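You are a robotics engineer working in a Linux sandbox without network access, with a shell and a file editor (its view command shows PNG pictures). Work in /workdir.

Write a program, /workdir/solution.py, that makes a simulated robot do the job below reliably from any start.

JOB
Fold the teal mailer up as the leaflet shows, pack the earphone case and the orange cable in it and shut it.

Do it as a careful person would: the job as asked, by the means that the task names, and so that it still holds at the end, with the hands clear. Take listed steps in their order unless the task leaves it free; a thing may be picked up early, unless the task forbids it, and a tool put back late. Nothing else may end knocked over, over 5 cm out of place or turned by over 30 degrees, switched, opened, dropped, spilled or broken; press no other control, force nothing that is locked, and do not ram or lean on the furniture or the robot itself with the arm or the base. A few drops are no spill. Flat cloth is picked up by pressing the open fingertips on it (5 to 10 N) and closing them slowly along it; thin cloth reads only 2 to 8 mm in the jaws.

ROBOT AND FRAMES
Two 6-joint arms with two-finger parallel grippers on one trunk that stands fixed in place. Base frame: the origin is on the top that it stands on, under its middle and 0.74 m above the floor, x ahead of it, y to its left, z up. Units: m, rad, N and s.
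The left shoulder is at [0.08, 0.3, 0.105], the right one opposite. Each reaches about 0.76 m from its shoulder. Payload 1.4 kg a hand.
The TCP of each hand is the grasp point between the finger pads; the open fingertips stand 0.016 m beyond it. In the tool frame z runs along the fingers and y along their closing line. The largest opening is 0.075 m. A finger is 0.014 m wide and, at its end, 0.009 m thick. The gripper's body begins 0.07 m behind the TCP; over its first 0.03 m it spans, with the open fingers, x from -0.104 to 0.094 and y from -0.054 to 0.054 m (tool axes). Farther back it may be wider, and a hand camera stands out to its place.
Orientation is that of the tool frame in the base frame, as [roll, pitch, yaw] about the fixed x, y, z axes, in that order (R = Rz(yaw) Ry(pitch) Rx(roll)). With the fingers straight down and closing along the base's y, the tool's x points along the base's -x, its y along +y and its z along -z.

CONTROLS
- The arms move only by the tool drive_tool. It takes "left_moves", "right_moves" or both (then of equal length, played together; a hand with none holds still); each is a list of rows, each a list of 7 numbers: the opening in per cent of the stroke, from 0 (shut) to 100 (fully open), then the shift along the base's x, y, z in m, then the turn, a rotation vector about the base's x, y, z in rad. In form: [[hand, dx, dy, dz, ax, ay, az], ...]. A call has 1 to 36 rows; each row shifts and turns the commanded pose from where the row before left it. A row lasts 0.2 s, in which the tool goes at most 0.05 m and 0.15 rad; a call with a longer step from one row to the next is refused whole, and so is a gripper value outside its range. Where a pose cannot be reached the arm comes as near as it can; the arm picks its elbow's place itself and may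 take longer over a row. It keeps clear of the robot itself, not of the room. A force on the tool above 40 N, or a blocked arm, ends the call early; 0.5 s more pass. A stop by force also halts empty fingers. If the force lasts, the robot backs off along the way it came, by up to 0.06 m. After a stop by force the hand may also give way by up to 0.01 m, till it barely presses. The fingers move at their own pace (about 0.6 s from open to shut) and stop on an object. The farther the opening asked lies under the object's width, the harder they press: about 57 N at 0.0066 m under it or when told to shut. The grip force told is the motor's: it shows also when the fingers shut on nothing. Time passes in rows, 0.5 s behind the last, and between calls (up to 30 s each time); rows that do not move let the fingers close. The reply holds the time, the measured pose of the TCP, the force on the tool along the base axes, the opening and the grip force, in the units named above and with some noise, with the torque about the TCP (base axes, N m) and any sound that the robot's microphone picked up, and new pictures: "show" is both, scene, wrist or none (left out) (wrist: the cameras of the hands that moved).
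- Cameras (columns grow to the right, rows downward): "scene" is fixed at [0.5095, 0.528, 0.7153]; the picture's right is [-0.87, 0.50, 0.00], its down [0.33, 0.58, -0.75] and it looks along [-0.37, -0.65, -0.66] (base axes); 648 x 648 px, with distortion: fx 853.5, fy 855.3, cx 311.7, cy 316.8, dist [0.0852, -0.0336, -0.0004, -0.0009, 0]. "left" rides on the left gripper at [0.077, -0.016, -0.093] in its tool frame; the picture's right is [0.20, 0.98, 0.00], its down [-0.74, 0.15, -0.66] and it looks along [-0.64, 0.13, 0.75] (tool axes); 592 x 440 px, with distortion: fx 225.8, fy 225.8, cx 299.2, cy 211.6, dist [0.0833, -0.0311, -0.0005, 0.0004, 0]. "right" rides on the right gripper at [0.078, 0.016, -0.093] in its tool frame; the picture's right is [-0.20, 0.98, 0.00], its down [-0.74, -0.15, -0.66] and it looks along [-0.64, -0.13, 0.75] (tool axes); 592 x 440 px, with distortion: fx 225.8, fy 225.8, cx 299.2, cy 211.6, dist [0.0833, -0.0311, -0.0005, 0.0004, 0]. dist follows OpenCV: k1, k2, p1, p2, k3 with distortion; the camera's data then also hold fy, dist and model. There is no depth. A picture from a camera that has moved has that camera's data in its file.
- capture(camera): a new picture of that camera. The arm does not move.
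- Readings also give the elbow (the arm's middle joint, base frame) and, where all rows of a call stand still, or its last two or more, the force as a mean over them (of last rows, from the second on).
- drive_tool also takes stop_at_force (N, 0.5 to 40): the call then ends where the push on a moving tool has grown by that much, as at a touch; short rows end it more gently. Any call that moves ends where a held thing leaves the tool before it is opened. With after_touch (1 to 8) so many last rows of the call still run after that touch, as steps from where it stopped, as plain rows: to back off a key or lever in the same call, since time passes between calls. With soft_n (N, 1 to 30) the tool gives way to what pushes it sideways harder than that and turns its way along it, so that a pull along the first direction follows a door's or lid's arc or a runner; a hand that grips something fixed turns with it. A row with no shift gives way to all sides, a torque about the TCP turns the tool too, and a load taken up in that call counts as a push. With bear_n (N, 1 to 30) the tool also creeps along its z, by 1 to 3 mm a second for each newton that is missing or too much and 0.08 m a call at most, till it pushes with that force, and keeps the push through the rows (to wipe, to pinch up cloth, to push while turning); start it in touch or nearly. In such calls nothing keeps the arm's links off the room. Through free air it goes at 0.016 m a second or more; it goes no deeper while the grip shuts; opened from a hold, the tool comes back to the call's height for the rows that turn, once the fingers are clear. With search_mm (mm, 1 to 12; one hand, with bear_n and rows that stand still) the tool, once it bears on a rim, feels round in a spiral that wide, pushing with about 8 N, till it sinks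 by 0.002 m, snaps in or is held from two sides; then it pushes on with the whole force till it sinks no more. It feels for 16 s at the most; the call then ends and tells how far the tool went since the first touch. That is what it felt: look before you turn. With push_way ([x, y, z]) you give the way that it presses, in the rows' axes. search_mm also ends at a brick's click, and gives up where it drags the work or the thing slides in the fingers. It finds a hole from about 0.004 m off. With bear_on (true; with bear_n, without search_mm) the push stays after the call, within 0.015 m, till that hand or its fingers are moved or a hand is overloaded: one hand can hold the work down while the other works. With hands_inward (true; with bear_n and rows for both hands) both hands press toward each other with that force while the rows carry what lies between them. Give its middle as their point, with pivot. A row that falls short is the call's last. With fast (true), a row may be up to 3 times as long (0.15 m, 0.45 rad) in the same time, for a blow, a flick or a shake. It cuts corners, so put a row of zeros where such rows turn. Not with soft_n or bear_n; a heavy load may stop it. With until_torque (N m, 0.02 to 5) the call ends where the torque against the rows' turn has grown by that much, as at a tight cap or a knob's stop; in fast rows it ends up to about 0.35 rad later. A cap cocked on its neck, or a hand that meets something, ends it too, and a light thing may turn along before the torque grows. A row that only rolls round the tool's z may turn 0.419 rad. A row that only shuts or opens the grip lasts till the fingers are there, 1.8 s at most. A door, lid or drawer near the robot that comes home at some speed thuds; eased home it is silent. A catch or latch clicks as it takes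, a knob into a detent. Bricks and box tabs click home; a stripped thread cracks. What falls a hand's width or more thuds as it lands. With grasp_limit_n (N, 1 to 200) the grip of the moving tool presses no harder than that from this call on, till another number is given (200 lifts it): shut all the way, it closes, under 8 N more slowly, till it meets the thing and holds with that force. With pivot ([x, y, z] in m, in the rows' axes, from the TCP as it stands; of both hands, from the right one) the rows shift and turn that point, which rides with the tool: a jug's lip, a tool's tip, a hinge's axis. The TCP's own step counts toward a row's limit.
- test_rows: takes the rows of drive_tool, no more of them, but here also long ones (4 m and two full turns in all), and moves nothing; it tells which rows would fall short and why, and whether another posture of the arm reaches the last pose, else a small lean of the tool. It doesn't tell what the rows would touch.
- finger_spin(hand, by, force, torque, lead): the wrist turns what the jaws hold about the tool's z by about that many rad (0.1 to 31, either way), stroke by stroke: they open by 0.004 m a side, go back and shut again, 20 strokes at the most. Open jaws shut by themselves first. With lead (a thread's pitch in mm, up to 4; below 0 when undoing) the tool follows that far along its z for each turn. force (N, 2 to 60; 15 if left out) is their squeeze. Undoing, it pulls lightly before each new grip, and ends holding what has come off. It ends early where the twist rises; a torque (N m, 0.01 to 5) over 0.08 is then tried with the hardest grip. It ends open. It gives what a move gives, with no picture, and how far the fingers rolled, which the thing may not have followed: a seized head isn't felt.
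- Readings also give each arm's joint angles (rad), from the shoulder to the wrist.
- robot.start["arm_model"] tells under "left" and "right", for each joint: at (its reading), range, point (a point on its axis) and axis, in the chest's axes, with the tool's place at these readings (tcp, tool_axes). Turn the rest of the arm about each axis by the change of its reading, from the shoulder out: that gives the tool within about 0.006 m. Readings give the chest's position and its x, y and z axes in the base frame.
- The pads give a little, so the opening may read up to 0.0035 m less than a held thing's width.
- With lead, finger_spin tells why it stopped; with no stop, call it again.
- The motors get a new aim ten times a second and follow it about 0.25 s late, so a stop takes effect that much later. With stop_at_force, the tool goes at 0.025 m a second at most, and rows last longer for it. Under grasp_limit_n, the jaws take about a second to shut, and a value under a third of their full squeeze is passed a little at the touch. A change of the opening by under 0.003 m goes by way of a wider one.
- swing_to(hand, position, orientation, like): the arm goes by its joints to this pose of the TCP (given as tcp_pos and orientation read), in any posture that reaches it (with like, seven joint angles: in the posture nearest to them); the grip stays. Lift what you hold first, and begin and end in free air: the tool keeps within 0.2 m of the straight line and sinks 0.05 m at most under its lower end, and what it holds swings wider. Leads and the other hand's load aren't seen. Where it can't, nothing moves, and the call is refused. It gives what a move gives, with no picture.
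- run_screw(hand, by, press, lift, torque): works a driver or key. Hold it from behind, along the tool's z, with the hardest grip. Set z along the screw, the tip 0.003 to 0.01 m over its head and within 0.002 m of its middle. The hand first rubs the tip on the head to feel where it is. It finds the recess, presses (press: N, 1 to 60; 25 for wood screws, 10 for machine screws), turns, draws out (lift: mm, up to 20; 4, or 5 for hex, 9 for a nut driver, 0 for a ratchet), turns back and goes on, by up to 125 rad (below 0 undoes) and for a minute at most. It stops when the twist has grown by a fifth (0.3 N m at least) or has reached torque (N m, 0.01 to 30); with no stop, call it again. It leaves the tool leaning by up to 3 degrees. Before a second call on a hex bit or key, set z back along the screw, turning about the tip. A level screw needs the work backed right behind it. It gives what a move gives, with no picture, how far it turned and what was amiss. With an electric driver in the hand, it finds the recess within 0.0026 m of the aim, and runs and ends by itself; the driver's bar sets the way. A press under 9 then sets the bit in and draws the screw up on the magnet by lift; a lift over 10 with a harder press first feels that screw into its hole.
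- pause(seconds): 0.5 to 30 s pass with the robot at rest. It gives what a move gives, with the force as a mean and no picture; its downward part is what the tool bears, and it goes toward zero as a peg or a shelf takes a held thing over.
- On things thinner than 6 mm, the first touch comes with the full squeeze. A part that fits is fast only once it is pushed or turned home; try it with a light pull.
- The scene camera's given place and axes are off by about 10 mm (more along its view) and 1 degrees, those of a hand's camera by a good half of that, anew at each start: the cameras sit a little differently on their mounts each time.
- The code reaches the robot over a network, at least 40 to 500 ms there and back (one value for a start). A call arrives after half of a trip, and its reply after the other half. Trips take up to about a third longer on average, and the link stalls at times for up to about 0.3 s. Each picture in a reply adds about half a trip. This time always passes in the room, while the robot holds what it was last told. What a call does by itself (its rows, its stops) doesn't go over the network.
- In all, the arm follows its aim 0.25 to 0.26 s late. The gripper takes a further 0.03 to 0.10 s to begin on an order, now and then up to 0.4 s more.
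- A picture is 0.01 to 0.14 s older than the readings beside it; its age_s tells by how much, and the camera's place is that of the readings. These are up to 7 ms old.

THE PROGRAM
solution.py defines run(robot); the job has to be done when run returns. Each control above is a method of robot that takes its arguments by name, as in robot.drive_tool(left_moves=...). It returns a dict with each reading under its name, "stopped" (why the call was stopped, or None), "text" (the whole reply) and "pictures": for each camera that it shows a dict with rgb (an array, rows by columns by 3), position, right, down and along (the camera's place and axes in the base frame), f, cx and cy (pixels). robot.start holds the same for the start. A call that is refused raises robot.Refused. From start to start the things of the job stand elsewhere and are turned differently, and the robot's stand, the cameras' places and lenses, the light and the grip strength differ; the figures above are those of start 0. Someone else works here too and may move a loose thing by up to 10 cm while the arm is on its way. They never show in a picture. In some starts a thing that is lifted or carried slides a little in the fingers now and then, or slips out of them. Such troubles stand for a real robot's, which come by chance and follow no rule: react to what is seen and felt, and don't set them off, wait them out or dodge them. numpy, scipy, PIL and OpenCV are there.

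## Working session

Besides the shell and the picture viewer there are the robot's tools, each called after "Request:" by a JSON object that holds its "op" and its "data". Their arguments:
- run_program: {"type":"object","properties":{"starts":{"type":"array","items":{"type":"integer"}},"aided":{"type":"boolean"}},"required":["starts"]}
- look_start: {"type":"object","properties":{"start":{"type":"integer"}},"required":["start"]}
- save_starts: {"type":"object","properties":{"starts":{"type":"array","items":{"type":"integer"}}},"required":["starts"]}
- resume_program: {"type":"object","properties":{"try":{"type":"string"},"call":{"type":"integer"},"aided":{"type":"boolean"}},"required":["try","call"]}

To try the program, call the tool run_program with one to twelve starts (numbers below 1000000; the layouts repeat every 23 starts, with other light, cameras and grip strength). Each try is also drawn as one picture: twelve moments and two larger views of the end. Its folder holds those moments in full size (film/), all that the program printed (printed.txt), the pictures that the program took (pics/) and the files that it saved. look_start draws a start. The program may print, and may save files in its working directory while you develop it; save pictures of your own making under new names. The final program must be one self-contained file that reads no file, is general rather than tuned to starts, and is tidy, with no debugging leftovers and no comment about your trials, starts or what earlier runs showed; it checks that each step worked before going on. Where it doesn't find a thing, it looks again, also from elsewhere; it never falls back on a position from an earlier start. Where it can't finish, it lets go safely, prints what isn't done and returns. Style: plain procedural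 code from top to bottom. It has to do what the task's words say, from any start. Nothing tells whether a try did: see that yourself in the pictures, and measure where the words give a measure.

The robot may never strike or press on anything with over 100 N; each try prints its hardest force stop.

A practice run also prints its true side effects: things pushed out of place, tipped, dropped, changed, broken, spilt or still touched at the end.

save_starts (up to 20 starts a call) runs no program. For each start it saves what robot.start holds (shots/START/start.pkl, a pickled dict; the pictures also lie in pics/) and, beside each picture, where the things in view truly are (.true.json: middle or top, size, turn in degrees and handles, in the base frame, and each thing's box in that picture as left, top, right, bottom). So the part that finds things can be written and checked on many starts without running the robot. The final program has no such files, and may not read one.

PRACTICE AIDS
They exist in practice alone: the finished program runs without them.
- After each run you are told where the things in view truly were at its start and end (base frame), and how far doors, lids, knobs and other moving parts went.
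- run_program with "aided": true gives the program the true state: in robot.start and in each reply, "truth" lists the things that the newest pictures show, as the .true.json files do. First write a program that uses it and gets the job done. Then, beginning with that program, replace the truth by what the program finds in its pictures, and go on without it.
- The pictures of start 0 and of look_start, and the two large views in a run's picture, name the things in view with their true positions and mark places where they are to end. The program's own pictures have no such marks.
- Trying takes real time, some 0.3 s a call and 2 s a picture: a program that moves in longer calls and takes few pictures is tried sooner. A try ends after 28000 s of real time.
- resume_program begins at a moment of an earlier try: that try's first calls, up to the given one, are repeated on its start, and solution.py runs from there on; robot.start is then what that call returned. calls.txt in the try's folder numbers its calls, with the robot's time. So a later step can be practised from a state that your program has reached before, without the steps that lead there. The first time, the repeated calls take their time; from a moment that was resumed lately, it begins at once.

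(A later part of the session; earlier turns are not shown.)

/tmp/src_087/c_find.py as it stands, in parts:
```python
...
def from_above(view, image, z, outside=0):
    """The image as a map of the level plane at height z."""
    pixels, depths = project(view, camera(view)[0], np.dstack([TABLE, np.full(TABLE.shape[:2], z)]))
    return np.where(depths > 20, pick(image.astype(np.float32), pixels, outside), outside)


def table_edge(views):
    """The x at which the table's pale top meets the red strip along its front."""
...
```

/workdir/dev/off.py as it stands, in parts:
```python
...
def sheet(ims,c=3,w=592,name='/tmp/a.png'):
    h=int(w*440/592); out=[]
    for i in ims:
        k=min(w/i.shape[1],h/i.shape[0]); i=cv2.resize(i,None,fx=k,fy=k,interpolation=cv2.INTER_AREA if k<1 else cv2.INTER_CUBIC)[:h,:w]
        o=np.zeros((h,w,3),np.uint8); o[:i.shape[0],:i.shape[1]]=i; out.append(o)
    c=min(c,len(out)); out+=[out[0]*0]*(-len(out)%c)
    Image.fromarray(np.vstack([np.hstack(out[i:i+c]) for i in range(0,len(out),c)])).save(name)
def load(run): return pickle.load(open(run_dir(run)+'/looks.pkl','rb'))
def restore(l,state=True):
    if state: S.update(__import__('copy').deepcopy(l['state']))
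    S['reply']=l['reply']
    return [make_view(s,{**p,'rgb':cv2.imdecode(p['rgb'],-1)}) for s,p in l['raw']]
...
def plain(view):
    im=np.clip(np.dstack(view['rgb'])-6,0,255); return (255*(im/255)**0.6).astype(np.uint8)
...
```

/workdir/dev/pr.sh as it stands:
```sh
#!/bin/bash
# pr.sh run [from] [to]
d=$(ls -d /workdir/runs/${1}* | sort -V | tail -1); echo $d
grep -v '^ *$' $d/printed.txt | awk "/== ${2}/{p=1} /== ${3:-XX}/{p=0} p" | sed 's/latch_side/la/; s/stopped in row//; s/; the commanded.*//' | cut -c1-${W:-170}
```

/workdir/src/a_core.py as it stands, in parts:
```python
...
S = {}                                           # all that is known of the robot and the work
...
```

```bash
cd /workdir; grep -E "Trouble|FAILED|REACH|STOP|folded, packed" runs/088*/printed.txt | sed 's/runs\/088_//; s/printed.txt://' | cut -c1-150 | uniq -c| head -70;  W=200 dev/pr.sh 088_start29 earsL | sed -n 1,75p | cut -c1-170
```

```text
      1 start25/LOOK FAILED drag:15 [0.16, 0.19]
      1 start25/Trouble in laying the mailer at the table's edge: the mailer is not seen lying as it should
      1 start25/Trouble in laying the mailer at the table's edge: the mailer does not come to the table's edge
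      1 start25/LOOK FAILED drag:15 [0.18, 0.2]
      1 start25/Trouble in laying the mailer at the table's edge: the mailer is not seen lying as it should
      1 start25/LOOK FAILED drag:15 [0.18, 0.2]
      1 start25/Trouble in laying the mailer at the table's edge: the mailer is not seen lying as it should
      4 start28/Trouble in rolling the left wall: the side wall's tabs have not clicked
      3 start29/Trouble in rolling the left wall: the side wall's tabs have not clicked
      1 start29/   STOP stopped in row 6 (left hand): the held thing left the tool; the commanded pose is now the measured one
      1 start29/Trouble in rolling the left wall: the side wall's tabs have not clicked
      3 start31/Trouble in rolling the left wall: the side wall's tabs have not clicked
      1 start31/   STOP stopped in row 4 (left hand): the held thing left the tool; the commanded pose is now the measured one
      1 start31/Trouble in rolling the left wall: the side wall's tabs have not clicked
      4 start33/Trouble in rolling the left wall: the side wall's tabs have not clicked
      4 start34/Trouble in rolling the left wall: the side wall's tabs have not clicked
      3 start36/Trouble in rolling the left wall: the side wall's tabs have not clicked
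      1 start36/   STOP stopped in row 6 (left hand): the held thing left the tool; the commanded pose is now the measured one
      1 start36/Trouble in rolling the left wall: the side wall's tabs have not clicked
      1 start37/Trouble in rolling the left wall: the side wall's tabs have not clicked
      1 start37/   STOP stopped in row 4 (left hand): the held thing left the tool; the commanded pose is now the measured one
      1 start37/Trouble in rolling the left wall: the side wall's tabs have not clicked
      2 start37/   STOP stopped in row 4 (left hand): the held thing left the tool; the commanded pose is now the measured one
      1 start37/   STOP stopped in row 2 (left hand): the force on the tool passed its limit at 40 N (the readings are from after the 
      1 start37/Trouble in rolling the left wall: the side wall's tabs have not clicked
      2 start37/   STOP stopped in row 4 (left hand): the held thing left the tool; the commanded pose is now the measured one
      1 start37/Trouble in rolling the left wall: the side wall's tabs have not clicked
      1 start41/   REACH right  row 3 (row 3: the arm would meet the robot's body; short by 0.023 m and 0.0 rad)
      1 start41/   REACH right  row 1 (row 1: the arm would meet the robot's body; short by 0.016 m and 0.0 rad)
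      1 start41/   REACH right  row 1 (row 1: the arm would meet the robot's body; short by 0.013 m and 0.0 rad)
      1 start41/   REACH right  row 1 (row 1: the arm would meet the robot's body; short by 0.016 m and 0.0 rad)
      1 start41/   REACH right  row 1 (row 1: the arm would meet the robot's body; short by 0.018 m and 0.0 rad)
      1 start41/   REACH right  row 1 (row 1: the arm would meet the robot's body; short by 0.015 m and 0.0 rad)
      1 start41/Trouble in laying the mailer at the table's edge: right hand out of reach, approached as far as the arm can: row 1 (row 1: the arm would meet 
      1 start41/   REACH right  row 2 (row 2: the arm would meet the robot's body; short by 0.005 m and 0.0 rad)
      1 start41/   REACH right  row 1 (row 1: the arm would meet the robot's body; short by 0.014 m and 0.0 rad)
      1 start41/   REACH right  row 1 (row 1: the arm would meet the robot's body; short by 0.016 m and 0.0 rad)
      1 start41/   REACH right  row 1 (row 1: the arm would meet the robot's body; short by 0.015 m and 0.0 rad)
      1 start41/   REACH right  row 1 (row 1: the arm would meet the robot's body; short by 0.017 m and 0.0 rad)
      1 start41/   REACH right  row 1 (row 1: the arm would meet the robot's body; short by 0.019 m and 0.0 rad)
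      1 start41/Trouble in laying the mailer at the table's edge: right hand out of reach, approached as far as the arm can: row 1 (row 1: the arm would meet 
      1 start41/   REACH right  row 2 (row 2: the arm would meet the robot's body; short by 0.007 m and 0.0 rad)
      1 start41/   REACH right  row 1 (row 1: the arm would meet the robot's body; short by 0.015 m and 0.017 rad)
      1 start41/   REACH right  row 1 (row 1: the arm would meet the robot's body; short by 0.019 m and 0.017 rad)
      1 start41/   REACH right  row 1 (row 1: the arm would meet the robot's body; short by 0.013 m and 0.0 rad)
      1 start41/   REACH right  row 1 (row 1: the arm would meet the robot's body; short by 0.017 m and 0.0 rad)
      1 start41/   REACH right  row 1 (row 1: the arm would meet the robot's body; short by 0.019 m and 0.0 rad)
      1 start41/Trouble in laying the mailer at the table's edge: right hand out of reach, approached as far as the arm can: row 1 (row 1: the arm would meet 
      1 start41/   REACH right  row 2 (row 2: the arm would meet the robot's body; short by 0.006 m and 0.0 rad)
      1 start41/   REACH right  row 1 (row 1: the arm would meet the robot's body; short by 0.015 m and 0.017 rad)
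      1 start41/   REACH right  row 1 (row 1: the arm would meet the robot's body; short by 0.019 m and 0.017 rad)
      1 start41/   REACH right  row 1 (row 1: the arm would meet the robot's body; short by 0.013 m and 0.0 rad)
      1 start41/   REACH right  row 1 (row 1: the arm would meet the robot's body; short by 0.017 m and 0.0 rad)
      1 start41/   REACH right  row 1 (row 1: the arm would meet the robot's body; short by 0.018 m and 0.0 rad)
      1 start41/Trouble in laying the mailer at the table's edge: right hand out of reach, approached as far as the arm can: row 1 (row 1: the arm would meet 
      4 start42/Trouble in raising the back wall: the back wall has not come up
      4 start44/Trouble in rolling the left wall: the side wall's tabs have not clicked
      4 start45/Trouble in rolling the left wall: the side wall's tabs have not clicked
/workdir/runs/088_start29
== earsL 103 t197
[104] grip_front:3 r(61,-45,23) e(-2,-1,1) w2 | 328,24,3  B=91 F=85
[108] LOOK grip_front:5 328,25,3 B=91 EBr=-31 EFl=-22 EFr=-19 F=85 Wr=13 || off -1,-1,1  [0.92]
[109] carry:6 l(6,196,100) e(-3,0,0) w0 r(62,-47,24) e(1,3,2) w2 | 330,4,1 tilt1 
[113] LOOK fold_ears:5 330,4,1 B=91 EBr=-31 EFl=-22 EFr=-19 F=85 Wr=13 || off -1,-1,0  [0.82]
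[114] fold_back_ear:5 l(-108,124,18) e(0,1,0) w0 | 331,3,1  EBl=-41
[115] fold_back_ear:7 l(-38,72,20) e(-4,-2,1) w0 | 336,-4,0 tilt1 B=76 EBl=137 F=86
[116] push_home:4 l(-49,61,20) e(1,0,0) w0 | 334,-5,1 tilt1 B=74 EBl=172
[118] fold_back_ear:10 l(-28,167,47) e(-2,1,-3) w0 | 334,-4,1 tilt1 EBl=103 EBr=-28
[119] fold_front_ear:8 l(94,137,26) e(1,1,4) w0 | 333,-3,0 tilt1 
[120] fold_front_ear:9 l(25,72,29) e(8,-4,5) w0 | 333,-3,1 tilt1 EFl=135
[121] push_home:4 l(29,65,28) e(4,-1,4) w0 | 333,-3,1 tilt1 EFl=147
[123] fold_front_ear:12 l(7,136,36) e(-1,0,-4) w0 | 333,-2,0 tilt1 EFl=87
[124] fold_front_ear:13 l(6,165,97) e(-1,-1,-3) w0 | 333,-2,0 tilt1 
[125] release_front:1 r(41,-127,100) e(2,-1,0) w30 | 331,-1,1  
[126] fold_ears:13 l(16,169,125) e(-1,-1,0) w75 r(19,-161,122) e(0,0,-3) w75 | 331,-1,1  
[130] LOOK fold_ears:14 331,-1,1 B=76 EBl=103 EBr=-27 EFl=87 EFr=-19 F=86 Wr=13 || off 0,0,0  [0.94]
== earsR 130 t254
[131] grip_front:3 l(58,44,23) e(0,-2,1) w3 | 329,0,-1  B=76
[135] LOOK grip_front:5 329,0,-1 B=76 EBl=103 EFl=87 EFr=-19 F=85 Wr=13 || off -1,0,1  [0.93]
[136] carry:6 l(60,46,22) e(-2,0,0) w3 r(10,-199,100) e(-3,0,0) w0 | 329,0,-2  EBr=-26
[140] LOOK fold_ears:5 330,0,-2 B=76 EBl=103 EBr=-26 EFl=87 EFr=-19 F=85 Wr=13 || off -1,0,0  [0.93]
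[141] fold_back_ear:5 r(-107,-128,18) e(-1,-3,0) w0 | 330,1,-2  B=80 EBr=-36
[142] fold_back_ear:7 r(-35,-72,22) e(-4,2,3) w0 | 335,4,-2  EBr=140
[143] push_home:4 r(-51,-59,21) e(0,1,1) w0 | 335,4,-2  B=72 EBr=172
[145] fold_back_ear:10 r(-26,-164,48) e(-2,0,-2) w0 | 334,3,-2  EBr=103
[146] fold_front_ear:8 r(97,-132,26) e(2,-1,4) w0 | 334,3,-2  
[147] fold_front_ear:9 r(30,-67,30) e(5,4,6) w0 | 326,2,-3  EFr=143 F=85
[148] push_home:4 r(36,-60,28) e(2,0,4) w0 | 326,2,-3  EFr=155
[150] fold_front_ear:12 r(18,-132,36) e(-2,-1,-4) w0 | 326,2,-3  EFr=91
[151] fold_front_ear:13 r(20,-163,97) e(-1,-2,-3) w0 | 326,2,-3  
[152] nudge_back:6 r(-94,-169,43) e(-1,0,1) w0 | 327,2,-3  
[153] nudge_back:7 l(58,43,22) e(-4,1,0) w3 r(-55,-64,53) e(3,-1,3) w0 | 324,2,-3 tilt3 B=92 F=87
[155] nudge_back:9 l(58,44,21) e(-4,1,-1) w3 r(-81,-64,44) e(0,0,-2) w0 | 324,2,-3 tilt2 
[156] nudge_back:10 r(-32,-213,98) e(-1,0,-2) w0 | 324,2,-3 tilt1 
[157] release_front:1 l(43,131,100) e(0,2,0) w30 | 324,2,-3  
[158] fold_ears:13 l(24,162,123) e(2,-1,-2) w74 r(28,-167,124) e(0,0,-1) w75 | 324,2,-3  
[162] LOOK fold_ears:14 324,2,-3 B=91 EBl=102 EBr=103 EFl=87 EFr=91 F=85 Wr=13 || off -1,1,0  [0.92]
== sideL 162 t326
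[163] grip_front:3 r(61,-44,22) e(-1,0,0) w2 | 319,2,-3  B=90 F=84
[167] LOOK grip_front:5 319,2,-3 B=90 EBr=102 EFl=87 EFr=91 F=84 Wr=13 || off -1,0,1  [0.91]
[168] carry:6 l(5,221,100) e(1,-1,0) w0 r(60,-44,22) e(-1,-2,0) w2 | 316,16,0  
[172] LOOK raise_side:14 316,16,0 B=90 EBr=102 EFl=87 EFr=91 F=85 Wr=13 || off -1,0,0  [0.88]
[173] flatten_wing:6 l(-70,117,119) e(-9,-2,-2) w0 | 316,16,0  B=78
[175] flatten_wing:9 l(-4,219,100) e(-2,-1,0) w0 | 316,16,0  
[176] raise_side:16 l(17,201,14) e(-1,0,-1) w0 r(61,-49,30) e(1,0,-1) w2 | 312,15,1 tilt10 Or=9
[177] raise_side:17 r(58,-46,18) e(-3,-2,-4) w2 | 311,15,1  Cl=6 Il=6 Ol=13 Or=1
[178] raise_side:18 l(6,141,92) e(0,0,-3) w0 | 311,15,1  Ol=61
[179] carry:6 l(4,141,95) e(0,0,-1) w0 r(60,-44,23) e(0,0,1) w2 | 295,23,12  Ol=63
[183] LOOK raise_side:20 295,23,12 B=79 Cl=6 EBl=102 EBr=102 EFl=87 EFr=91 F=84 Il=5 Ol=63 || off -5,-2,1 EBl=11 EFr=9 F=-25 Il=11 [0.53, 0.73]
[184] raise_side:22 l(-3,104,81) e(0,-1,1) w75 r(59,-46,19) e(5,-2,-3) w2 | 293,22,13  EFl=90 Ol=90
[185] raise_side:24 l(-4,72,60) e(3,1,-4) w61 | 293,22,13  Cl=62 EFl=94 Il=13
[186] la:6 l(-4,70,53) e(5,0,-2) w59 t34 g0 sum178.9 | 293,22,13  Cl=75
[187] release_front:1 r(35,-127,96) e(-1,2,-4) w30 | 293,21,13  EFl=91
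[188] la:8 r(17,-163,122) e(1,1,-3) w75 t0 g0 sumnan | 293,21,13  
[192] LOOK la:9 293,21,13 B=79 Cl=76 EBl=102 EFl=91 EFr=91 F=86 Il=13 Ol=90 Wr=13 || off -1,0,0 EBl=11 EFr=9 F=-24 Il=10 [0.86]
[193] la:10 l(-9,79,35) e(4,-6,-1) w33 t4 g1 sum232.9 | 292,14,13  Cl=65 EBl=93 EFl=90 Il=78
[194] la:13 l(-9,85,33) e(6,-8,1) w23 t-2 g4 sum248.8 | 292,13,13  Cl=61 F=86 Il=98
[195] la:14 l(-11,91,34) e(5,-11,2) w8 t-2 g42 sum270.0 | 294,8,13  B=81 EBl=90 Il=120
[196] la:16 l(-11,92,34) e(7,-27,1) w8 t-4 g45 sum270.0 | 297,-5,12 tilt1 
[197] la:17 l(-10,92,35) e(7,-43,1) w10 t-7 g50 sum270.1 | 300,-16,12 tilt1 
[198] la:19 l(-9,93,27) e(10,-37,-5) w10 t-3 g12 sum270.1 | 301,-16,12  F=88 Il=118
[199] la:20 l(-9,92,31) e(4,-15,0) w9 t-1 g13 sum270.1 | 291,2,12 tilt2 
[200] la:24 l(-4,98,73) e(0,0,-3) w38 t8 g0 sum164.7 | 292,2,7  Cl=44 EBl=87 EFl=87 Il=69 Ol=52
[201] la:27 l(2,185,124) e(-1,0,-1) w75 t0 g0 sum164.7 | 292,2,7  
[205] LOOK la:28 292,2,7 B=82 Cl=44 EBl=87 EBr=102 EFl=87 EFr=91 F=87 Il=69 Ol=52 Wr=13 || off 1,0,0 Cl=48 EBl=26 EFr=10 F=-22 Il=77 Ol=51 [0.75]
[206] press_side:8 l(3,86,66) e(2,-1,0) w0 | 292,2,7  EBl=90 Il=74
[207] press_side:10 l(0,86,79) e(-1,-1,-1) w0 | 292,2,7  EBl=92 Il=69
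[208] press_side:8 l(4,80,63) e(2,-7,-3) w0 | 292,2,7  B=83 EBl=106 Il=75 Ol=57
[209] press_side:10 l(-2,84,80) e(-3,-2,0) w0 | 292,2,7  EBl=103 Il=69 Ol=52
[210] press_side:8 l(24,85,63) e(3,-1,-3) w0 | 292,2,7  Cl=41 Il=79
[211] press_side:10 l(18,87,78) e(-3,0,-2) w0 | 292,2,7  Il=70
[212] press_side:8 l(-7,89,62) e(3,2,-4) w0 | 292,2,7  Cl=45 Il=76 Ol=49
[213] press_side:10 l(-11,88,77) e(0,1,-3) w0 | 292,2,7  Il=69
```

```bash
cd /workdir; W=200 dev/pr.sh 088_start25 find | sed -n 1,42p | cut -c1-170;  W=200 dev/pr.sh 088_start41 edge | grep -v REACH | sed -n 1,8p | cut -c1-170; W=200 dev/pr.sh 088_start42 edge | sed -n 1,50p | cut -c1-170
```

```text
/workdir/runs/088_start25
== find 0 t0
[1] find_blank:2 l(250,200,150) e(1,-1,0) w75 r(-100,-264,149) e(0,-1,-1) w75 | 172,-20,37  
[6] calibrate:3 l(159,84,110) e(0,3,0) w75 r(-34,-176,111) e(0,-1,1) w75 | 172,-20,37  
[10] calibrate:3 l(160,66,90) e(-1,-1,0) w75 r(-20,-173,89) e(0,-1,-1) w75 | 172,-20,37  
[14] calibrate:3 l(120,47,99) e(0,0,-1) w75 r(-12,-129,100) e(0,0,0) w75 | 172,-20,37  
FIT 0.96
CAL [170.2 -22.6  36.8] [172. -20.  37.] edge 363.0 [-0.8  0.1 -0.2  1.2 -1.8  2. ] [ 0.5 -0.1  0.6 -0.3  1.1 -1.5] [ 0.8 -1.8 -0.5  0.3  0.7 -0. ]
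== park 17 t16
   SPOT earphone case [151.3 230.4 103.2   0.9] ('152,228,10', 104)
   SPOT earphone case [151.3 230.4 103.2   0.9] ('152,228,10', 104)
[23] pick_up:5 l(136,212,70) e(0,-2,0) w75 | 170,-23,37  
   SPOT earphone case [152.3 231.8 104.    0.9] ('152,228,10', 104)
[26] pick_up:12 l(137,214,5) e(-1,0,1) w75 | 170,-23,37  
[27] pick_up:13 l(138,215,5) e(0,0,1) w61 | 170,-23,37  
[28] pick_up:14 l(138,214,67) e(0,-1,-3) w61 | 170,-23,37  
[29] put_down:1 l(239,218,4) e(-1,0,1) w61 | 170,-23,37  
[30] put_down:2 l(239,217,68) e(-1,0,-2) w75 | 170,-23,37  
   SPOT earphone case [230.2 296.6 100.    0.9] ('231,292,10', 100)
== edge 32 t34
[33] drag:7 l(81,166,70) e(-1,-2,0) w0 r(82,-167,70) e(0,1,0) w0 | 170,-23,37  
[37] LOOK drag:8 170,-23,37  || off 0,1,0  [0.95]
[38] drag:11 l(81,168,1) e(-2,35,10) w0 r(83,-151,-3) e(1,-19,6) w0 | 170,-23,37  
[39] carry:6 l(315,-4,-8) e(-5,3,1) w0 r(162,-216,-8) e(1,2,1) w0 | 170,-23,37  
[40] drag:13 l(340,24,55) e(-3,-1,-5) w0 r(139,-247,55) e(1,1,-5) w0 | 170,-23,37  
[41] drag:14 l(278,72,107) e(1,-1,-3) w75 r(75,-201,109) e(2,-2,-1) w75 | 170,-23,37  
[45] LOOK drag:15 170,-23,37  || off 0,0,0  [0.93]
[46] drag:7 l(82,165,71) e(0,-3,1) w0 r(82,-168,70) e(1,0,0) w0 | 170,-23,37  
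[50] LOOK drag:8 170,-23,37  || off 0,1,0  [0.95]
[51] drag:11 l(81,167,1) e(-2,34,10) w0 r(83,-150,-4) e(0,-18,5) w0 | 170,-23,37  
[52] carry:6 l(314,4,-8) e(-7,3,1) w0 r(167,-213,-8) e(1,1,1) w0 | 170,-24,36  
[53] drag:13 l(340,29,54) e(-3,-2,-6) w0 r(143,-242,54) e(0,3,-6) w0 | 170,-24,36  
[54] drag:14 l(278,77,108) e(2,-2,-2) w75 r(78,-199,108) e(1,-2,-2) w74 | 170,-24,36  
LOOK FAILED drag:15 [0.16, 0.19]
Trouble in laying the mailer at the table's edge: the mailer is not seen lying as it should
[59] withdraw:16 l(283,86,191) e(-1,-1,-5) w75 | 170,-24,36  
[60] withdraw:16 r(72,-205,193) e(0,2,-3) w74 | 170,-24,36  
[61] withdraw:19 l(123,162,190) e(-1,0,-2) w75 | 170,-24,36  
[62] withdraw:19 r(-70,-248,190) e(3,2,-3) w74 | 170,-24,36  
[63] withdraw:20 l(254,202,138) e(-2,0,-2) w75 r(-83,-268,141) e(0,0,1) w74 | 170,-24,36  
[68] drag:7 l(79,170,69) e(0,0,-1) w0 r(84,-166,70) e(0,1,0) w0 | 170,-24,36  
[72] LOOK drag:8 170,-24,36  || off 1,1,1  [0.95]
/workdir/runs/088_start41
== edge 28 t34
[29] drag:7 l(83,169,73) e(1,1,3) w0 r(82,-167,70) e(0,1,0) w0 | 183,-149,-22  
[33] LOOK drag:8 183,-149,-22  || off -6,-4,-1  [0.91]
[39] drag:11 l(79,162,3) e(0,0,0) w0 r(81,-168,51) e(0,0,0) w0 | 183,-149,-22  
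Trouble in laying the mailer at the table's edge: right hand out of reach, approached as far as the arm can: row 1 (row 1: the arm would meet the robot's body; short by 0
[40] withdraw:16 l(81,163,87) e(2,2,-6) w25 | 183,-149,-22  
[41] withdraw:16 r(80,-170,138) e(-1,-1,-3) w25 | 183,-149,-22  
/workdir/runs/088_start42
== edge 32 t42
[33] drag:7 l(84,168,71) e(2,0,1) w0 r(81,-168,71) e(-1,0,1) w0 | 232,-157,-23  
[37] LOOK drag:8 232,-157,-23  || off -1,-2,0  [0.92]
[38] drag:11 l(90,147,-7) e(8,9,2) w0 r(84,-156,-1) e(0,-29,8) w0 | 227,-162,-24  
[39] carry:6 l(186,185,-11) e(-1,1,-2) w0 r(167,-79,-8) e(1,0,1) w0 | 241,-35,4  
[40] drag:13 l(190,224,57) e(0,1,-3) w0 r(163,-117,56) e(0,-1,-4) w0 | 241,-35,4  
[41] drag:14 l(110,230,109) e(2,1,-1) w75 r(83,-111,109) e(1,-2,-1) w75 | 241,-35,4  
[45] LOOK drag:15 241,-35,4  || off 0,0,-1  [0.91]
[46] drag:7 l(85,166,71) e(-1,-1,1) w0 r(79,-169,72) e(0,0,2) w0 | 241,-35,4  
[50] LOOK drag:8 241,-35,4  || off 1,-1,-1  [0.94]
[51] drag:11 l(84,147,-4) e(-1,17,5) w0 r(80,-155,-3) e(0,-20,6) w0 | 241,-35,4  
[52] carry:6 l(89,146,-9) e(-6,10,0) w0 r(88,-146,-8) e(0,-18,1) w0 | 321,26,1  EFr=-3
[53] drag:13 l(93,171,56) e(-1,0,-4) w0 r(86,-170,55) e(0,-1,-5) w0 | 323,29,1  EFr=-2
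[54] drag:14 l(14,173,108) e(2,0,-2) w75 r(6,-168,108) e(2,-1,-2) w75 | 323,29,1  
[58] LOOK drag:15 323,29,1 EFr=-2 || off 0,-2,-1  [0.93]
[59] calibrate:3 l(-39,109,111) e(0,0,1) w75 r(-41,-112,110) e(0,-1,0) w75 | 323,29,1  
[63] calibrate:3 l(1,130,57) e(-1,0,0) w50 r(-1,-133,57) e(1,0,-1) w50 | 323,29,1  
[67] calibrate:3 l(-28,198,69) e(0,-1,-1) w75 r(-35,-202,69) e(-2,0,-1) w75 | 323,29,1  
[71] calibrate:3 l(0,148,59) e(-1,0,-1) w75 r(-2,-153,61) e(0,-1,1) w75 | 323,29,1  
[75] calibrate:3 l(1,198,99) e(-1,0,-1) w75 r(-3,-203,100) e(0,-1,0) w75 | 323,29,1  
FIT 0.94
CAL [322.7  25.1   0.4] [343.  35.   3.] edge 335.0 [ 2.  -0.   0.9  1.1 -0.5 -0.1] [-1.2 -0.6  2.6  5.8  1.6 -0.3] [ 2.7 -4.2  6.1  0.2  0.8  1.4]
[79] calibrate_at_edge:7 l(19,166,123) e(-1,1,-2) w75 r(20,-165,125) e(0,0,0) w75 | 323,25,0  
== back 79 t119
[80] drag:7 l(81,166,71) e(-1,-2,1) w0 r(82,-167,71) e(0,1,1) w0 | 323,25,0  
[84] LOOK drag:8 323,25,0 EFr=-2 || off 0,0,0  [0.96]
[85] drag:11 l(81,146,-9) e(-2,14,0) w0 r(83,-148,-9) e(0,-16,0) w0 | 322,25,0  EFl=-3
[86] carry:6 l(81,146,-11) e(-3,13,-2) w0 r(83,-147,-12) e(0,-17,-3) w0 | 311,30,0  EFl=-6 EFr=-6
[87] drag:13 l(86,172,57) e(0,1,-3) w0 r(83,-170,56) e(-1,-1,-4) w0 | 310,31,0  EFl=-1 EFr=-1
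[88] drag:14 l(6,173,110) e(2,1,0) w75 r(5,-169,109) e(3,0,-1) w75 | 310,31,0  
[92] LOOK drag:15 310,31,0  || off 1,0,0  [0.94]
[93] raise_back:17 l(105,59,29) e(0,0,4) w0 r(-161,-139,49) e(1,1,4) w75 | 310,31,0  
[94] raise_back:19 l(103,61,-8) e(0,0,11) w0 | 311,31,-1 tilt7 B=-3 F=-6 L=-2
[95] raise_back:20 r(-156,-96,48) e(4,1,3) w75 | 310,33,-2 tilt8 Wr=2
[96] raise_back:21 l(7,58,44) e(0,0,-1) w0 | 310,33,-2 tilt6 B=-1 F=-2
[97] press_down:2 l(6,60,-2) e(-1,2,-4) w0 | 309,33,-2  B=6 L=1 Wr=12
[98] raise_back:23 r(-97,-84,104) e(1,-1,0) w75 | 309,33,-2  B=0 Wr=28
[99] raise_back:26 l(11,110,17) e(-1,0,1) w0 | 309,33,-2  
[100] press_down:2 l(12,114,-1) e(0,3,-3) w0 | 309,33,-2  
[101] raise_back:28 r(76,-73,40) e(2,-6,-6) w75 | 309,33,-2  
[102] raise_back:30 r(-55,-170,117) e(-1,0,-1) w75 | 309,33,-2  
[103] raise_back:32 l(17,164,125) e(0,1,0) w75 r(26,-167,125) e(0,-1,0) w75 | 309,33,-2  
[107] LOOK raise_back:33 309,33,-2 F=-2 || off 1,-1,0  [0.92]
Trouble in raising the back wall: the back wall has not come up
[108] withdraw:16 l(16,181,210) e(0,-1,-2) w75 | 309,33,-2  
[109] withdraw:16 r(45,-174,212) e(19,10,-1) w75 | 309,33,-2  
[110] withdraw:19 l(17,208,210) e(1,-1,0) w75 | 309,33,-2  
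[111] withdraw:19 r(53,-209,210) e(12,1,-1) w75 | 309,33,-2  
[112] withdraw:20 l(-57,256,141) e(-1,0,1) w75 r(-40,-324,139) e(0,0,-1) w75 | 309,33,-2  
```

View /workdir/runs/088_start25/film.png

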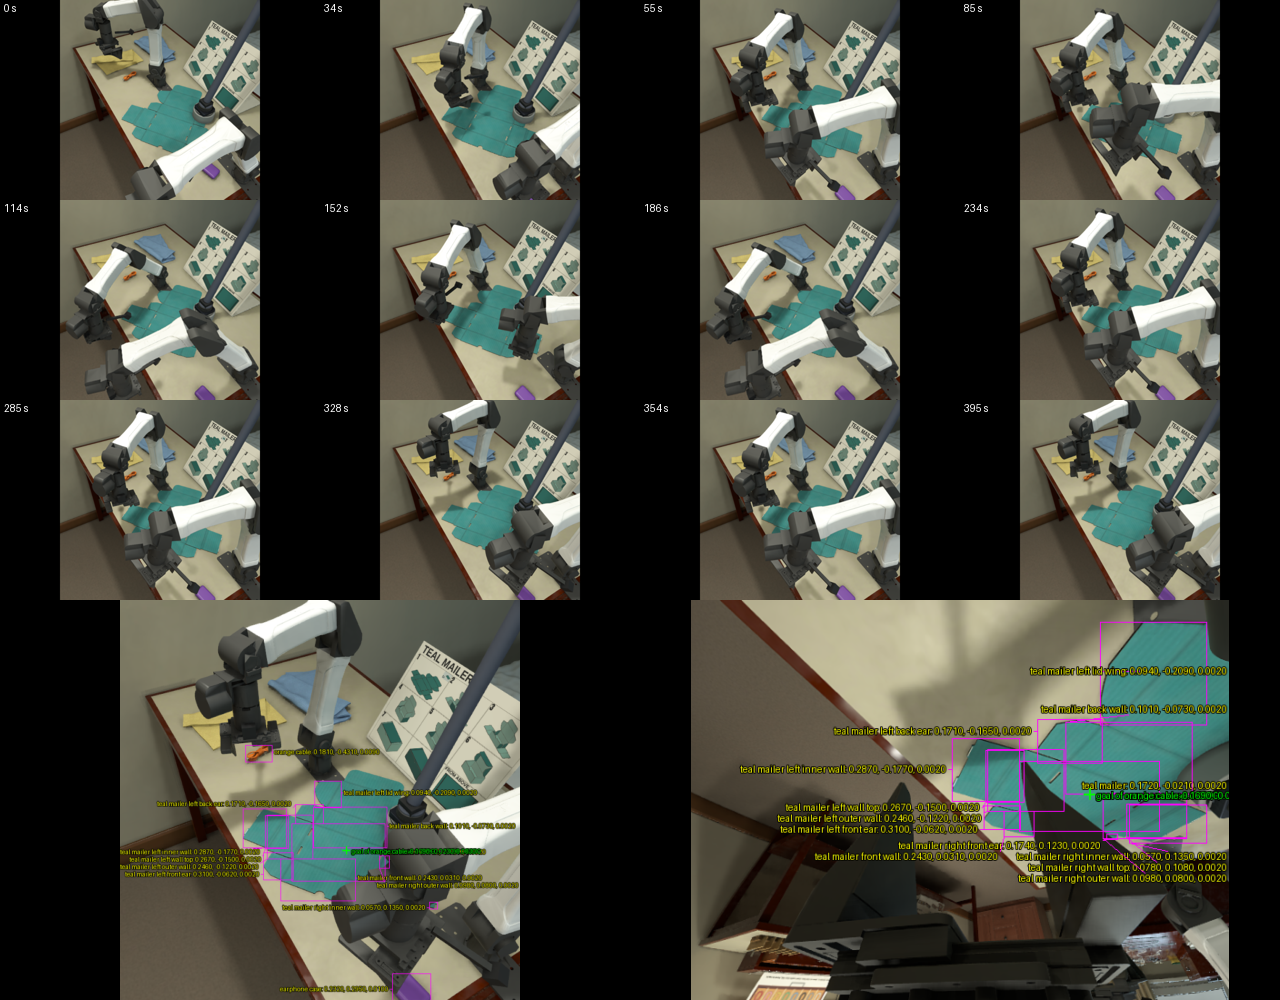

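```bash
cd /workdir; for d in runs/087* runs/088*; do echo -n "$(basename $d) "; grep CAL $d/printed.txt | tail -1 | cut -c5-62 | tr '\n' ' '; grep -m1 "raise_back:19" $d/printed.txt | cut -d' ' -f3- ; done; cat > /tmp/t.py <<'EOF'
exec(open('/workdir/dev/off.py').read())
L=load('088_start42')
ls=[l for l in L if l['tag'].startswith('calibrate')]
st=[l for l in L if l['n']>79][0]['state']; S.update(st)
ims=[]
for l in ls[3:]:
    for v in restore(l,False):
        try: e=table_edge([v])
        except Trouble: e=None
        print(l['n'],v['side'],e); ims.append(plain(v))
sheet(ims[:6],3,480)
EOF
python3 /tmp/t.py
```

```text
087_start23 [330.5  27.9   1.8] [338.  32.   2.] edge 357.0 [-0.7  0.  l(100,60,-14) e(1,-1,5) w0 | 334,29,1 tilt17 F=-2
087_start24 [337.7  36.   -0.9] [340.  33.  -2.] edge 365.0 [-1.3 -0.  l(102,60,-12) e(1,1,7) w0 | 341,36,-1 tilt13 F=-2
087_start26 [337.5  31.4   1. ] [340.  33.   2.] edge 361.0 [ 0.6 -0.4 l(101,62,-13) e(1,0,6) w0 | 341,31,0 tilt14 F=-2
087_start27 [345.7  26.1   0. ] [337.  32.   1.] edge 369.0 [ 0.6 -0.2 l(101,58,-14) e(1,-2,5) w0 | 350,26,0 tilt15 B=14 F=-2
087_start30 [341.7  30.9   0.2] [341.  32.   1.] edge 365.0 [ 0.3  0.1 l(102,57,-14) e(1,-3,5) w0 | 345,31,0 tilt15 F=-2
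087_start32 [328.5  30.3  -0. ] [340.  34.   1.] edge 353.0 [ 0.  -0.5 l(102,62,-13) e(0,2,6) w0 | 330,30,0 tilt14 F=-2
087_start35 [342.7  31.9  -0.4] [344.  26.  -1.] edge 367.0 [-1.  -0.1 l(98,60,-19) e(0,-2,0) w0 | 348,32,-1 tilt18 B=18
087_start38 [343.1  34.2  -0.1] [342.  36.   0.] edge 367.0 [-0.1 -0.4 l(103,59,-12) e(1,-1,7) w0 | 345,34,0 tilt14 F=-2
087_start39 [351.9  28.1   0.6] [343.  25.   1.] edge 375.0 [ 0.4 -0.3 l(102,59,-13) e(1,-1,6) w0 | 355,28,1 tilt14 F=-2
087_start43 [347.6  29.6   0.5] [340.  31.   1.] edge 373.0 [-0.5  0.1 l(101,61,-12) e(1,0,7) w0 | 351,30,0 tilt15 F=-2
088_start25 [170.2 -22.6  36.8] [172. -20.  37.] edge 363.0 [-0.8  0.1 088_start28 [330.5  30.5   0.6] [342.  32.   1.] edge 355.0 [-0.8 -0.  l(101,60,-12) e(0,0,7) w0 | 333,30,1 tilt15 
088_start29 [330.7  27.6   2.1] [339.  29.   3.] edge 357.0 [-0.1 -0.2 l(100,61,-12) e(0,-1,7) w0 | 334,28,1 tilt15 F=-2
088_start31 [342.   32.1  -0.2] [342.  34.   0.] edge 365.0 [-0.4 -0.1 l(102,60,-12) e(0,0,7) w0 | 344,32,0 tilt13 B=12
088_start33 [340.1  25.4   2.3] [341.  32.   4.] edge 359.0 [ 1.7 -0.3 l(100,61,-12) e(0,-1,7) w0 | 343,25,1 tilt16 F=-2
088_start34 [325.9  31.1   0.9] [335.  23.  -1.] edge 365.0 [-0.9  0.3 l(104,59,-15) e(1,0,4) w0 | 344,31,0 tilt13 
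088_start36 [350.8  27.6   2.5] [344.  28.   2.] edge 373.0 [ 0.  -0.  l(103,60,-12) e(1,0,7) w0 | 353,28,2 tilt13 F=-2
088_start37 [339.1  26.4   2.1] [341.  21.   1.] edge 367.0 [-1.5  0.4 l(101,62,-13) e(2,0,6) w0 | 342,26,1 tilt13 F=-2
088_start41 [ 183.3 -149.4  -21.7] [ 192. -151.  -21.] edge 359.0 [ 0. 088_start42 [322.7  25.1   0.4] [343.  35.   3.] edge 335.0 [ 2.  -0.  l(103,61,-8) e(0,0,11) w0 | 311,31,-1 tilt7 B=-3 F=-6 L=-2
088_start44 [329.1  29.    3. ] [336.  24.   2.] edge 361.0 [-0.5 -0.1 l(103,59,-12) e(0,0,7) w0 | 339,31,1 tilt13 F=-2
088_start45 [340.4  31.3   0.4] [342.  31.   0.] edge 365.0 [-0.4 -0.4 l(103,60,-13) e(1,0,6) w0 | 342,31,0 tilt13 
62 1 None
62 -1 335.0
66 1 None
66 -1 None
70 1 None
70 -1 333.0
74 1 None
74 -1 None
78 1 None
78 -1 None
```

```bash
cd /workdir; cat > /tmp/t.py <<'EOF'
exec(open('/workdir/dev/off.py').read())
L=load('088_start42')
ls=[l for l in L if l['n']<=79]
st=[l for l in L if l['n']>79][0]['state']; S.update(st)
ims=[]
for l in ls:
    for v in restore(l,False):
        try: e=table_edge([v])
        except Trouble: e=None
        print(l['n'],l['tag'],v['side'],e,end='; ')
        if l['n']>=58 and (v['side']==0 or l['n'] in (62,)): ims.append(plain(v))
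        if l['n']==58:
            m=np.dstack([from_above(v,c,0) for c in v['rgb']]); m=(255*(np.clip(m-6,0,255)/255)**.6).astype(np.uint8)[:, 200:560].copy()
            for x in (335,345,365): m[(x+60)//2,::4]=(255,255,0)
            ims.append(m)
sheet(ims[:6],3,520)
EOF
python3 /tmp/t.py
```

```text
5 find_blank:3 1 None; 5 find_blank:3 -1 351.0; 5 find_blank:3 0 333.0; 9 calibrate:4 1 None; 9 calibrate:4 -1 351.0; 13 calibrate:4 1 351.0; 13 calibrate:4 -1 None; 17 calibrate:4 1 None; 17 calibrate:4 -1 None; 25 pick_up:6 1 None; 32 park_case:10 1 None; 37 drag:8 1 None; 37 drag:8 -1 None; 37 drag:8 0 347.0; 45 drag:15 1 355.0; 45 drag:15 -1 357.0; 45 drag:15 0 None; 50 drag:8 1 None; 50 drag:8 -1 335.0; 50 drag:8 0 337.0; 58 drag:15 1 None; 58 drag:15 -1 None; 58 drag:15 0 None; 62 calibrate:4 1 None; 62 calibrate:4 -1 335.0; 66 calibrate:4 1 None; 66 calibrate:4 -1 None; 70 calibrate:4 1 None; 70 calibrate:4 -1 333.0; 74 calibrate:4 1 None; 74 calibrate:4 -1 None; 78 calibrate:4 1 None; 78 calibrate:4 -1 None; 
```

View /tmp/a.png

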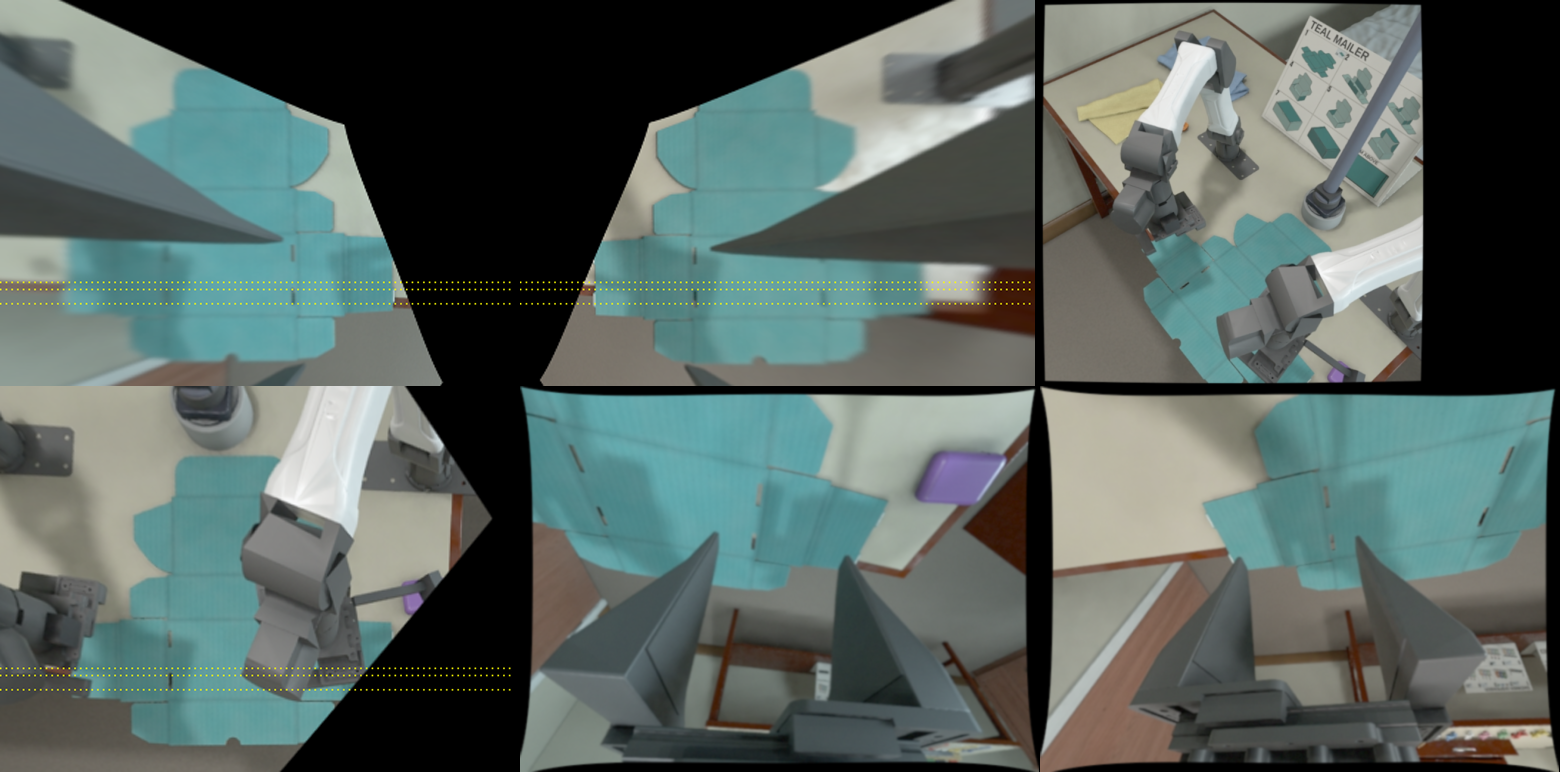

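```bash
cd /workdir; ls runs | head -30 | tr '\n' ' '; for r in runs/00[1-9]* runs/01[0-2]*; do echo "== $r"; grep -v RESUME $r/solution.py | grep -n -i -E "def (drag|slide|shove|push_blank|place_blank)" -A2 | cut -c1-160 | head -6; done 2>/dev/null | head -70
```

```text
004_start16 005_start16 006_start16 007_start10 008_start10 009_start10 010_start10 011_start10 012_start10 013_start10 014_start10 015_start19 016_start19 017_start10 018_start10 019_start10 020_start16 021_start16 022_start16 023_start16 024_start10 025_start16 026_start16 027_start16 028_start16 029_start16 030_start16 031_start16 032_start16 033_start16 == runs/004_start16
== runs/005_start16
== runs/006_start16
== runs/007_start10
== runs/008_start10
== runs/009_start10
== runs/010_start10
== runs/011_start10
== runs/012_start10
```

```bash
cd /workdir; for r in runs/00[4-9]* runs/01[0-9]*; do echo "== $r"; grep -v RESUME $r/solution.py | grep -n -i -E "drag|slide" | cut -c1-140 | head -3; done 2>/dev/null | head -50; grep -n -i -E "drag|slide" dev/*.py | cut -c1-160 | head; cat dev/x1.py | head -30
```

```text
== runs/004_start16
108:        go('left',[x,-0.03,-0.005],show='scene' if x in (0.21,0.26) else None); rep('drag',['left']); angles()
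== runs/005_start16
148:ARMS0 = {'arm_model': {'left': {'at': [0.00698, 0.44541, 0.0, 1.33186, 1.37881, 1.56155, 0.00628], 'range': [[-2.58309, 3.01942], [-1.53
173:        go('left',[x,-0.05,0.013],step=0.01,show='scene' if x in (0.21,0.32) else None); rep('drag',['left']); angles()
== runs/006_start16
148:ARMS0 = {'arm_model': {'left': {'at': [0.00698, 0.44541, 0.0, 1.33186, 1.37881, 1.56155, 0.00628], 'range': [[-2.58309, 3.01942], [-1.53
== runs/007_start10
148:ARMS0 = {'arm_model': {'left': {'at': [0.00698, 0.44541, 0.0, 1.33186, 1.37881, 1.56155, 0.00628], 'range': [[-2.58309, 3.01942], [-1.53
== runs/008_start10
148:ARMS0 = {'arm_model': {'left': {'at': [0.00698, 0.44541, 0.0, 1.33186, 1.37881, 1.56155, 0.00628], 'range': [[-2.58309, 3.01942], [-1.53
== runs/009_start10
162:ARMS0 = {'arm_model': {'left': {'at': [0.00698, 0.44541, 0.0, 1.33186, 1.37881, 1.56155, 0.00628], 'range': [[-2.58309, 3.01942], [-1.53
== runs/010_start10
162:ARMS0 = {'arm_model': {'left': {'at': [0.00698, 0.44541, 0.0, 1.33186, 1.37881, 1.56155, 0.00628], 'range': [[-2.58309, 3.01942], [-1.53
== runs/011_start10
162:ARMS0 = {'arm_model': {'left': {'at': [0.00698, 0.44541, 0.0, 1.33186, 1.37881, 1.56155, 0.00628], 'range': [[-2.58309, 3.01942], [-1.53
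== runs/012_start10
162:ARMS0 = {'arm_model': {'left': {'at': [0.00698, 0.44541, 0.0, 1.33186, 1.37881, 1.56155, 0.00628], 'range': [[-2.58309, 3.01942], [-1.53
== runs/013_start10
162:ARMS0 = {'arm_model': {'left': {'at': [0.00698, 0.44541, 0.0, 1.33186, 1.37881, 1.56155, 0.00628], 'range': [[-2.58309, 3.01942], [-1.53
== runs/014_start10
162:ARMS0 = {'arm_model': {'left': {'at': [0.00698, 0.44541, 0.0, 1.33186, 1.37881, 1.56155, 0.00628], 'range': [[-2.58309, 3.01942], [-1.53
== runs/015_start19
162:ARMS0 = {'arm_model': {'left': {'at': [0.00698, 0.44541, 0.0, 1.33186, 1.37881, 1.56155, 0.00628], 'range': [[-2.58309, 3.01942], [-1.53
== runs/016_start19
162:ARMS0 = {'arm_model': {'left': {'at': [0.00698, 0.44541, 0.0, 1.33186, 1.37881, 1.56155, 0.00628], 'range': [[-2.58309, 3.01942], [-1.53
== runs/017_start10
162:ARMS0 = {'arm_model': {'left': {'at': [0.00698, 0.44541, 0.0, 1.33186, 1.37881, 1.56155, 0.00628], 'range': [[-2.58309, 3.01942], [-1.53
== runs/018_start10
162:ARMS0 = {'arm_model': {'left': {'at': [0.00698, 0.44541, 0.0, 1.33186, 1.37881, 1.56155, 0.00628], 'range': [[-2.58309, 3.01942], [-1.53
== runs/019_start10
162:ARMS0 = {'arm_model': {'left': {'at': [0.00698, 0.44541, 0.0, 1.33186, 1.37881, 1.56155, 0.00628], 'range': [[-2.58309, 3.01942], [-1.53
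dev/e1.py:18:        go('left',[x,-0.03,-0.005],show='scene' if x in (0.21,0.26) else None); rep('drag',['left']); angles()
dev/e2.py:16:        go('left',[x,-0.05,0.013],step=0.01,show='scene' if x in (0.21,0.32) else None); rep('drag',['left']); angles()
dev/lib.py:164:ARMS0 = {'arm_model': {'left': {'at': [0.00698, 0.44541, 0.0, 1.33186, 1.37881, 1.56155, 0.00628], 'range': [[-2.58309, 3.01942], [-1.53589, 2.05

def bend_tuck(s):
    def pinch(degrees, width=0, v=55):
        point = on('tuck', -261, v, -1.5, back=88, lid=2, tuck=degrees)[0]
        return sideways(s, point + max(0, v - 55) * 0.18 * turn(Y, degrees)[:, 2], width, roll=degrees, tilt=80) | lid_grip(-1)
    move(pinch(0, OPEN, 160), slow(pinch(0, OPEN), 20), *shutting(lambda width: pinch(0, width)))
    for d in range(10,101,10):
        move(pinch(d), speed=10)
        t=fingertips(1); print(d,np.degrees(turn_between(S['goal'][1][0],t)), np.degrees(read_joints(1)), S['reply']['left_grasp_force'], S['reply']['left_wrist_force'], S['reply']['left_wrist_torque'])
        if d in (30,60,90): take(1,-1,0)
    raise Trouble('end')
```

```bash
cd /workdir; sed -n 1,30p dev/e1.py | cut -c1-170; grep -E "drag|mailer" runs/004_start16/printed.txt | cut -c1-200 | head -14; echo; grep -E "drag|mailer" runs/005_start16/printed.txt | cut -c1-200 | head -14
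```

```text
def run(robot):
    begin(robot)
    print(robot.start.keys(), type(robot.start['truth']))
    rep('start')
    for i in range(3):
        r=drive([{h:(S['cmd'][h][0],S['cmd'][h][1],100) for h in HANDS}]); rep('still')
    print(r['text']); print(r.keys())
    drive([{'left':(np.array([0.33,0.25,0.2]),DOWN,100),'right':(np.array([0.25,-0.3,0.2]),DOWN,100)}]); rep('up')
    r=drive([{'left':(np.array([0.25,0.02,0.17]),rot('z',-60)@DOWN,0)}],show='both'); rep('over')
    print(r['text']); angles()
    r=drive([{'right':(np.array([0.2,-0.2,0.14]),rot('z',70)@rot('y',-50)@DOWN,50)}],show='both'); rep('side')
    r=drive([{'left':(np.array([0.25,0.02,0.17]),rot('z',-60)@DOWN,100)}],show='both'); rep('over');cap('right')
    r=drive([{'right':(np.array([0.3,-0.35,0.2]),DOWN,100),'left':(np.array([0.2,-0.03,0.1]),rot('z',-60)@DOWN,0)}],show='both'); rep('side')
    for z in [0.05,0.035,0.03,0.025,0.02,0.015,0.01,0.005,0.0,-0.005]:
        go('left',[0.2,-0.03,z]); rep('down',['left'])
    for x in [0.21,0.22,0.23,0.24,0.26]:
        go('left',[x,-0.03,-0.005],show='scene' if x in (0.21,0.26) else None); rep('drag',['left']); angles()
    r=robot.test_rows(left_moves=[[0,0,0,0.1,0,0,0],[0,0,0,0.0,0,0,2.0]]); print(r)
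    go('left',[0.26,-0.03,0.1]); rep('up',['left'])
    save()
[20] drag t=22.2 l p=[233.   -7.8  18.8] err=[23.  22.2 23.8] rerr=[-1.2  0.2  0.1] F=[-3.8, 1.8, 24.7] w=0.0 q=[1.05 0.52 0.   1.58 1.02 1.56 0.  ]
[21] drag t=23.0 l p=[234.3  -7.7  19. ] err=[14.3 22.3 24. ] rerr=[-1.5  2.   0.2] F=[-6.0, 2.7, 25.8] w=0.0 q=[ 1.04  0.54  0.    1.57  1.03  1.53 -0.01]
[22] drag t=23.8 l p=[235.3  -7.7  19.4] err=[ 5.3 22.3 24.4] rerr=[-1.4  4.   0.4] F=[-8.2, 3.6, 23.9] w=0.0 q=[ 1.02  0.56  0.    1.54  1.06  1.5  -0.02]
[23] drag t=24.6 l p=[236.2  -8.4  19.7] err=[-3.8 21.6 24.7] rerr=[-1.2  5.9  0.4] F=[-7.5, 2.3, 23.1] w=0.0 q=[ 1.01  0.58  0.    1.5   1.09  1.47 -0.03]
[24] drag t=25.4 l p=[238.1  -8.8  20.3] err=[-21.9  21.2  25.3] rerr=[-1.1  9.8  0.7] F=[-11.5, 0.7, 22.5] w=0.0 q=[ 0.98  0.62  0.    1.44  1.15  1.42 -0.06]
{'stopped': None, 'text': 'every row is in reach', 'every row is in reach': '', 'truth': [{'name': 'teal mailer', 'centre': [0.183, -0.076, 0.002], 'size': [0.186, 0.113, 0.003], 'yaw': 77.0, 'tilt': 

[20] drag t=19.8 l p=[201.3 -50.3  22.2] err=[-8.7 -0.3  9.2] rerr=[-0.3  0.5 -0.3] F=[-4.1, 2.6, 3.6] w=0.0 q=[1.17 0.63 0.   1.41 1.11 1.56 0.12]
[21] drag t=20.6 l p=[209.7 -50.8  22.1] err=[-10.3  -0.8   9.1] rerr=[-0.1  1.6 -0.3] F=[-2.7, 2.5, 3.2] w=0.0 q=[1.14 0.65 0.   1.37 1.13 1.54 0.09]
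[22] drag t=21.6 l p=[228.4 -50.6  22.3] err=[-11.6  -0.6   9.3] rerr=[-0.3  1.8 -0.2] F=[-3.3, 3.9, -0.1] w=0.0 q=[1.1  0.69 0.   1.31 1.15 1.54 0.05]
[23] drag t=22.6 l p=[248.3 -50.8  22.2] err=[-11.7  -0.8   9.2] rerr=[-0.3  1.8 -0.3] F=[-3.7, 5.3, 2.3] w=0.0 q=[1.06 0.73 0.   1.25 1.18 1.54 0.01]
[24] drag t=23.6 l p=[267.4 -51.1  21.8] err=[-12.6  -1.1   8.8] rerr=[-0.3  1.9 -0.3] F=[-8.3, 8.0, 2.6] w=0.0 q=[ 1.03  0.78  0.    1.17  1.22  1.54 -0.02]
[25] drag t=24.6 l p=[289.2 -50.6  21.7] err=[-10.8  -0.6   8.7] rerr=[-0.4  1.7 -0.2] F=[-5.2, 3.6, 4.6] w=0.0 q=[ 0.99  0.83  0.    1.07  1.25  1.54 -0.06]
[26] drag t=25.6 l p=[309.7 -52.1  21.4] err=[-10.3  -2.1   8.4] rerr=[-0.2  1.6 -0.3] F=[-5.6, 5.8, 0.4] w=0.0 q=[ 0.96  0.9   0.    0.95  1.31  1.55 -0.1 ]
```

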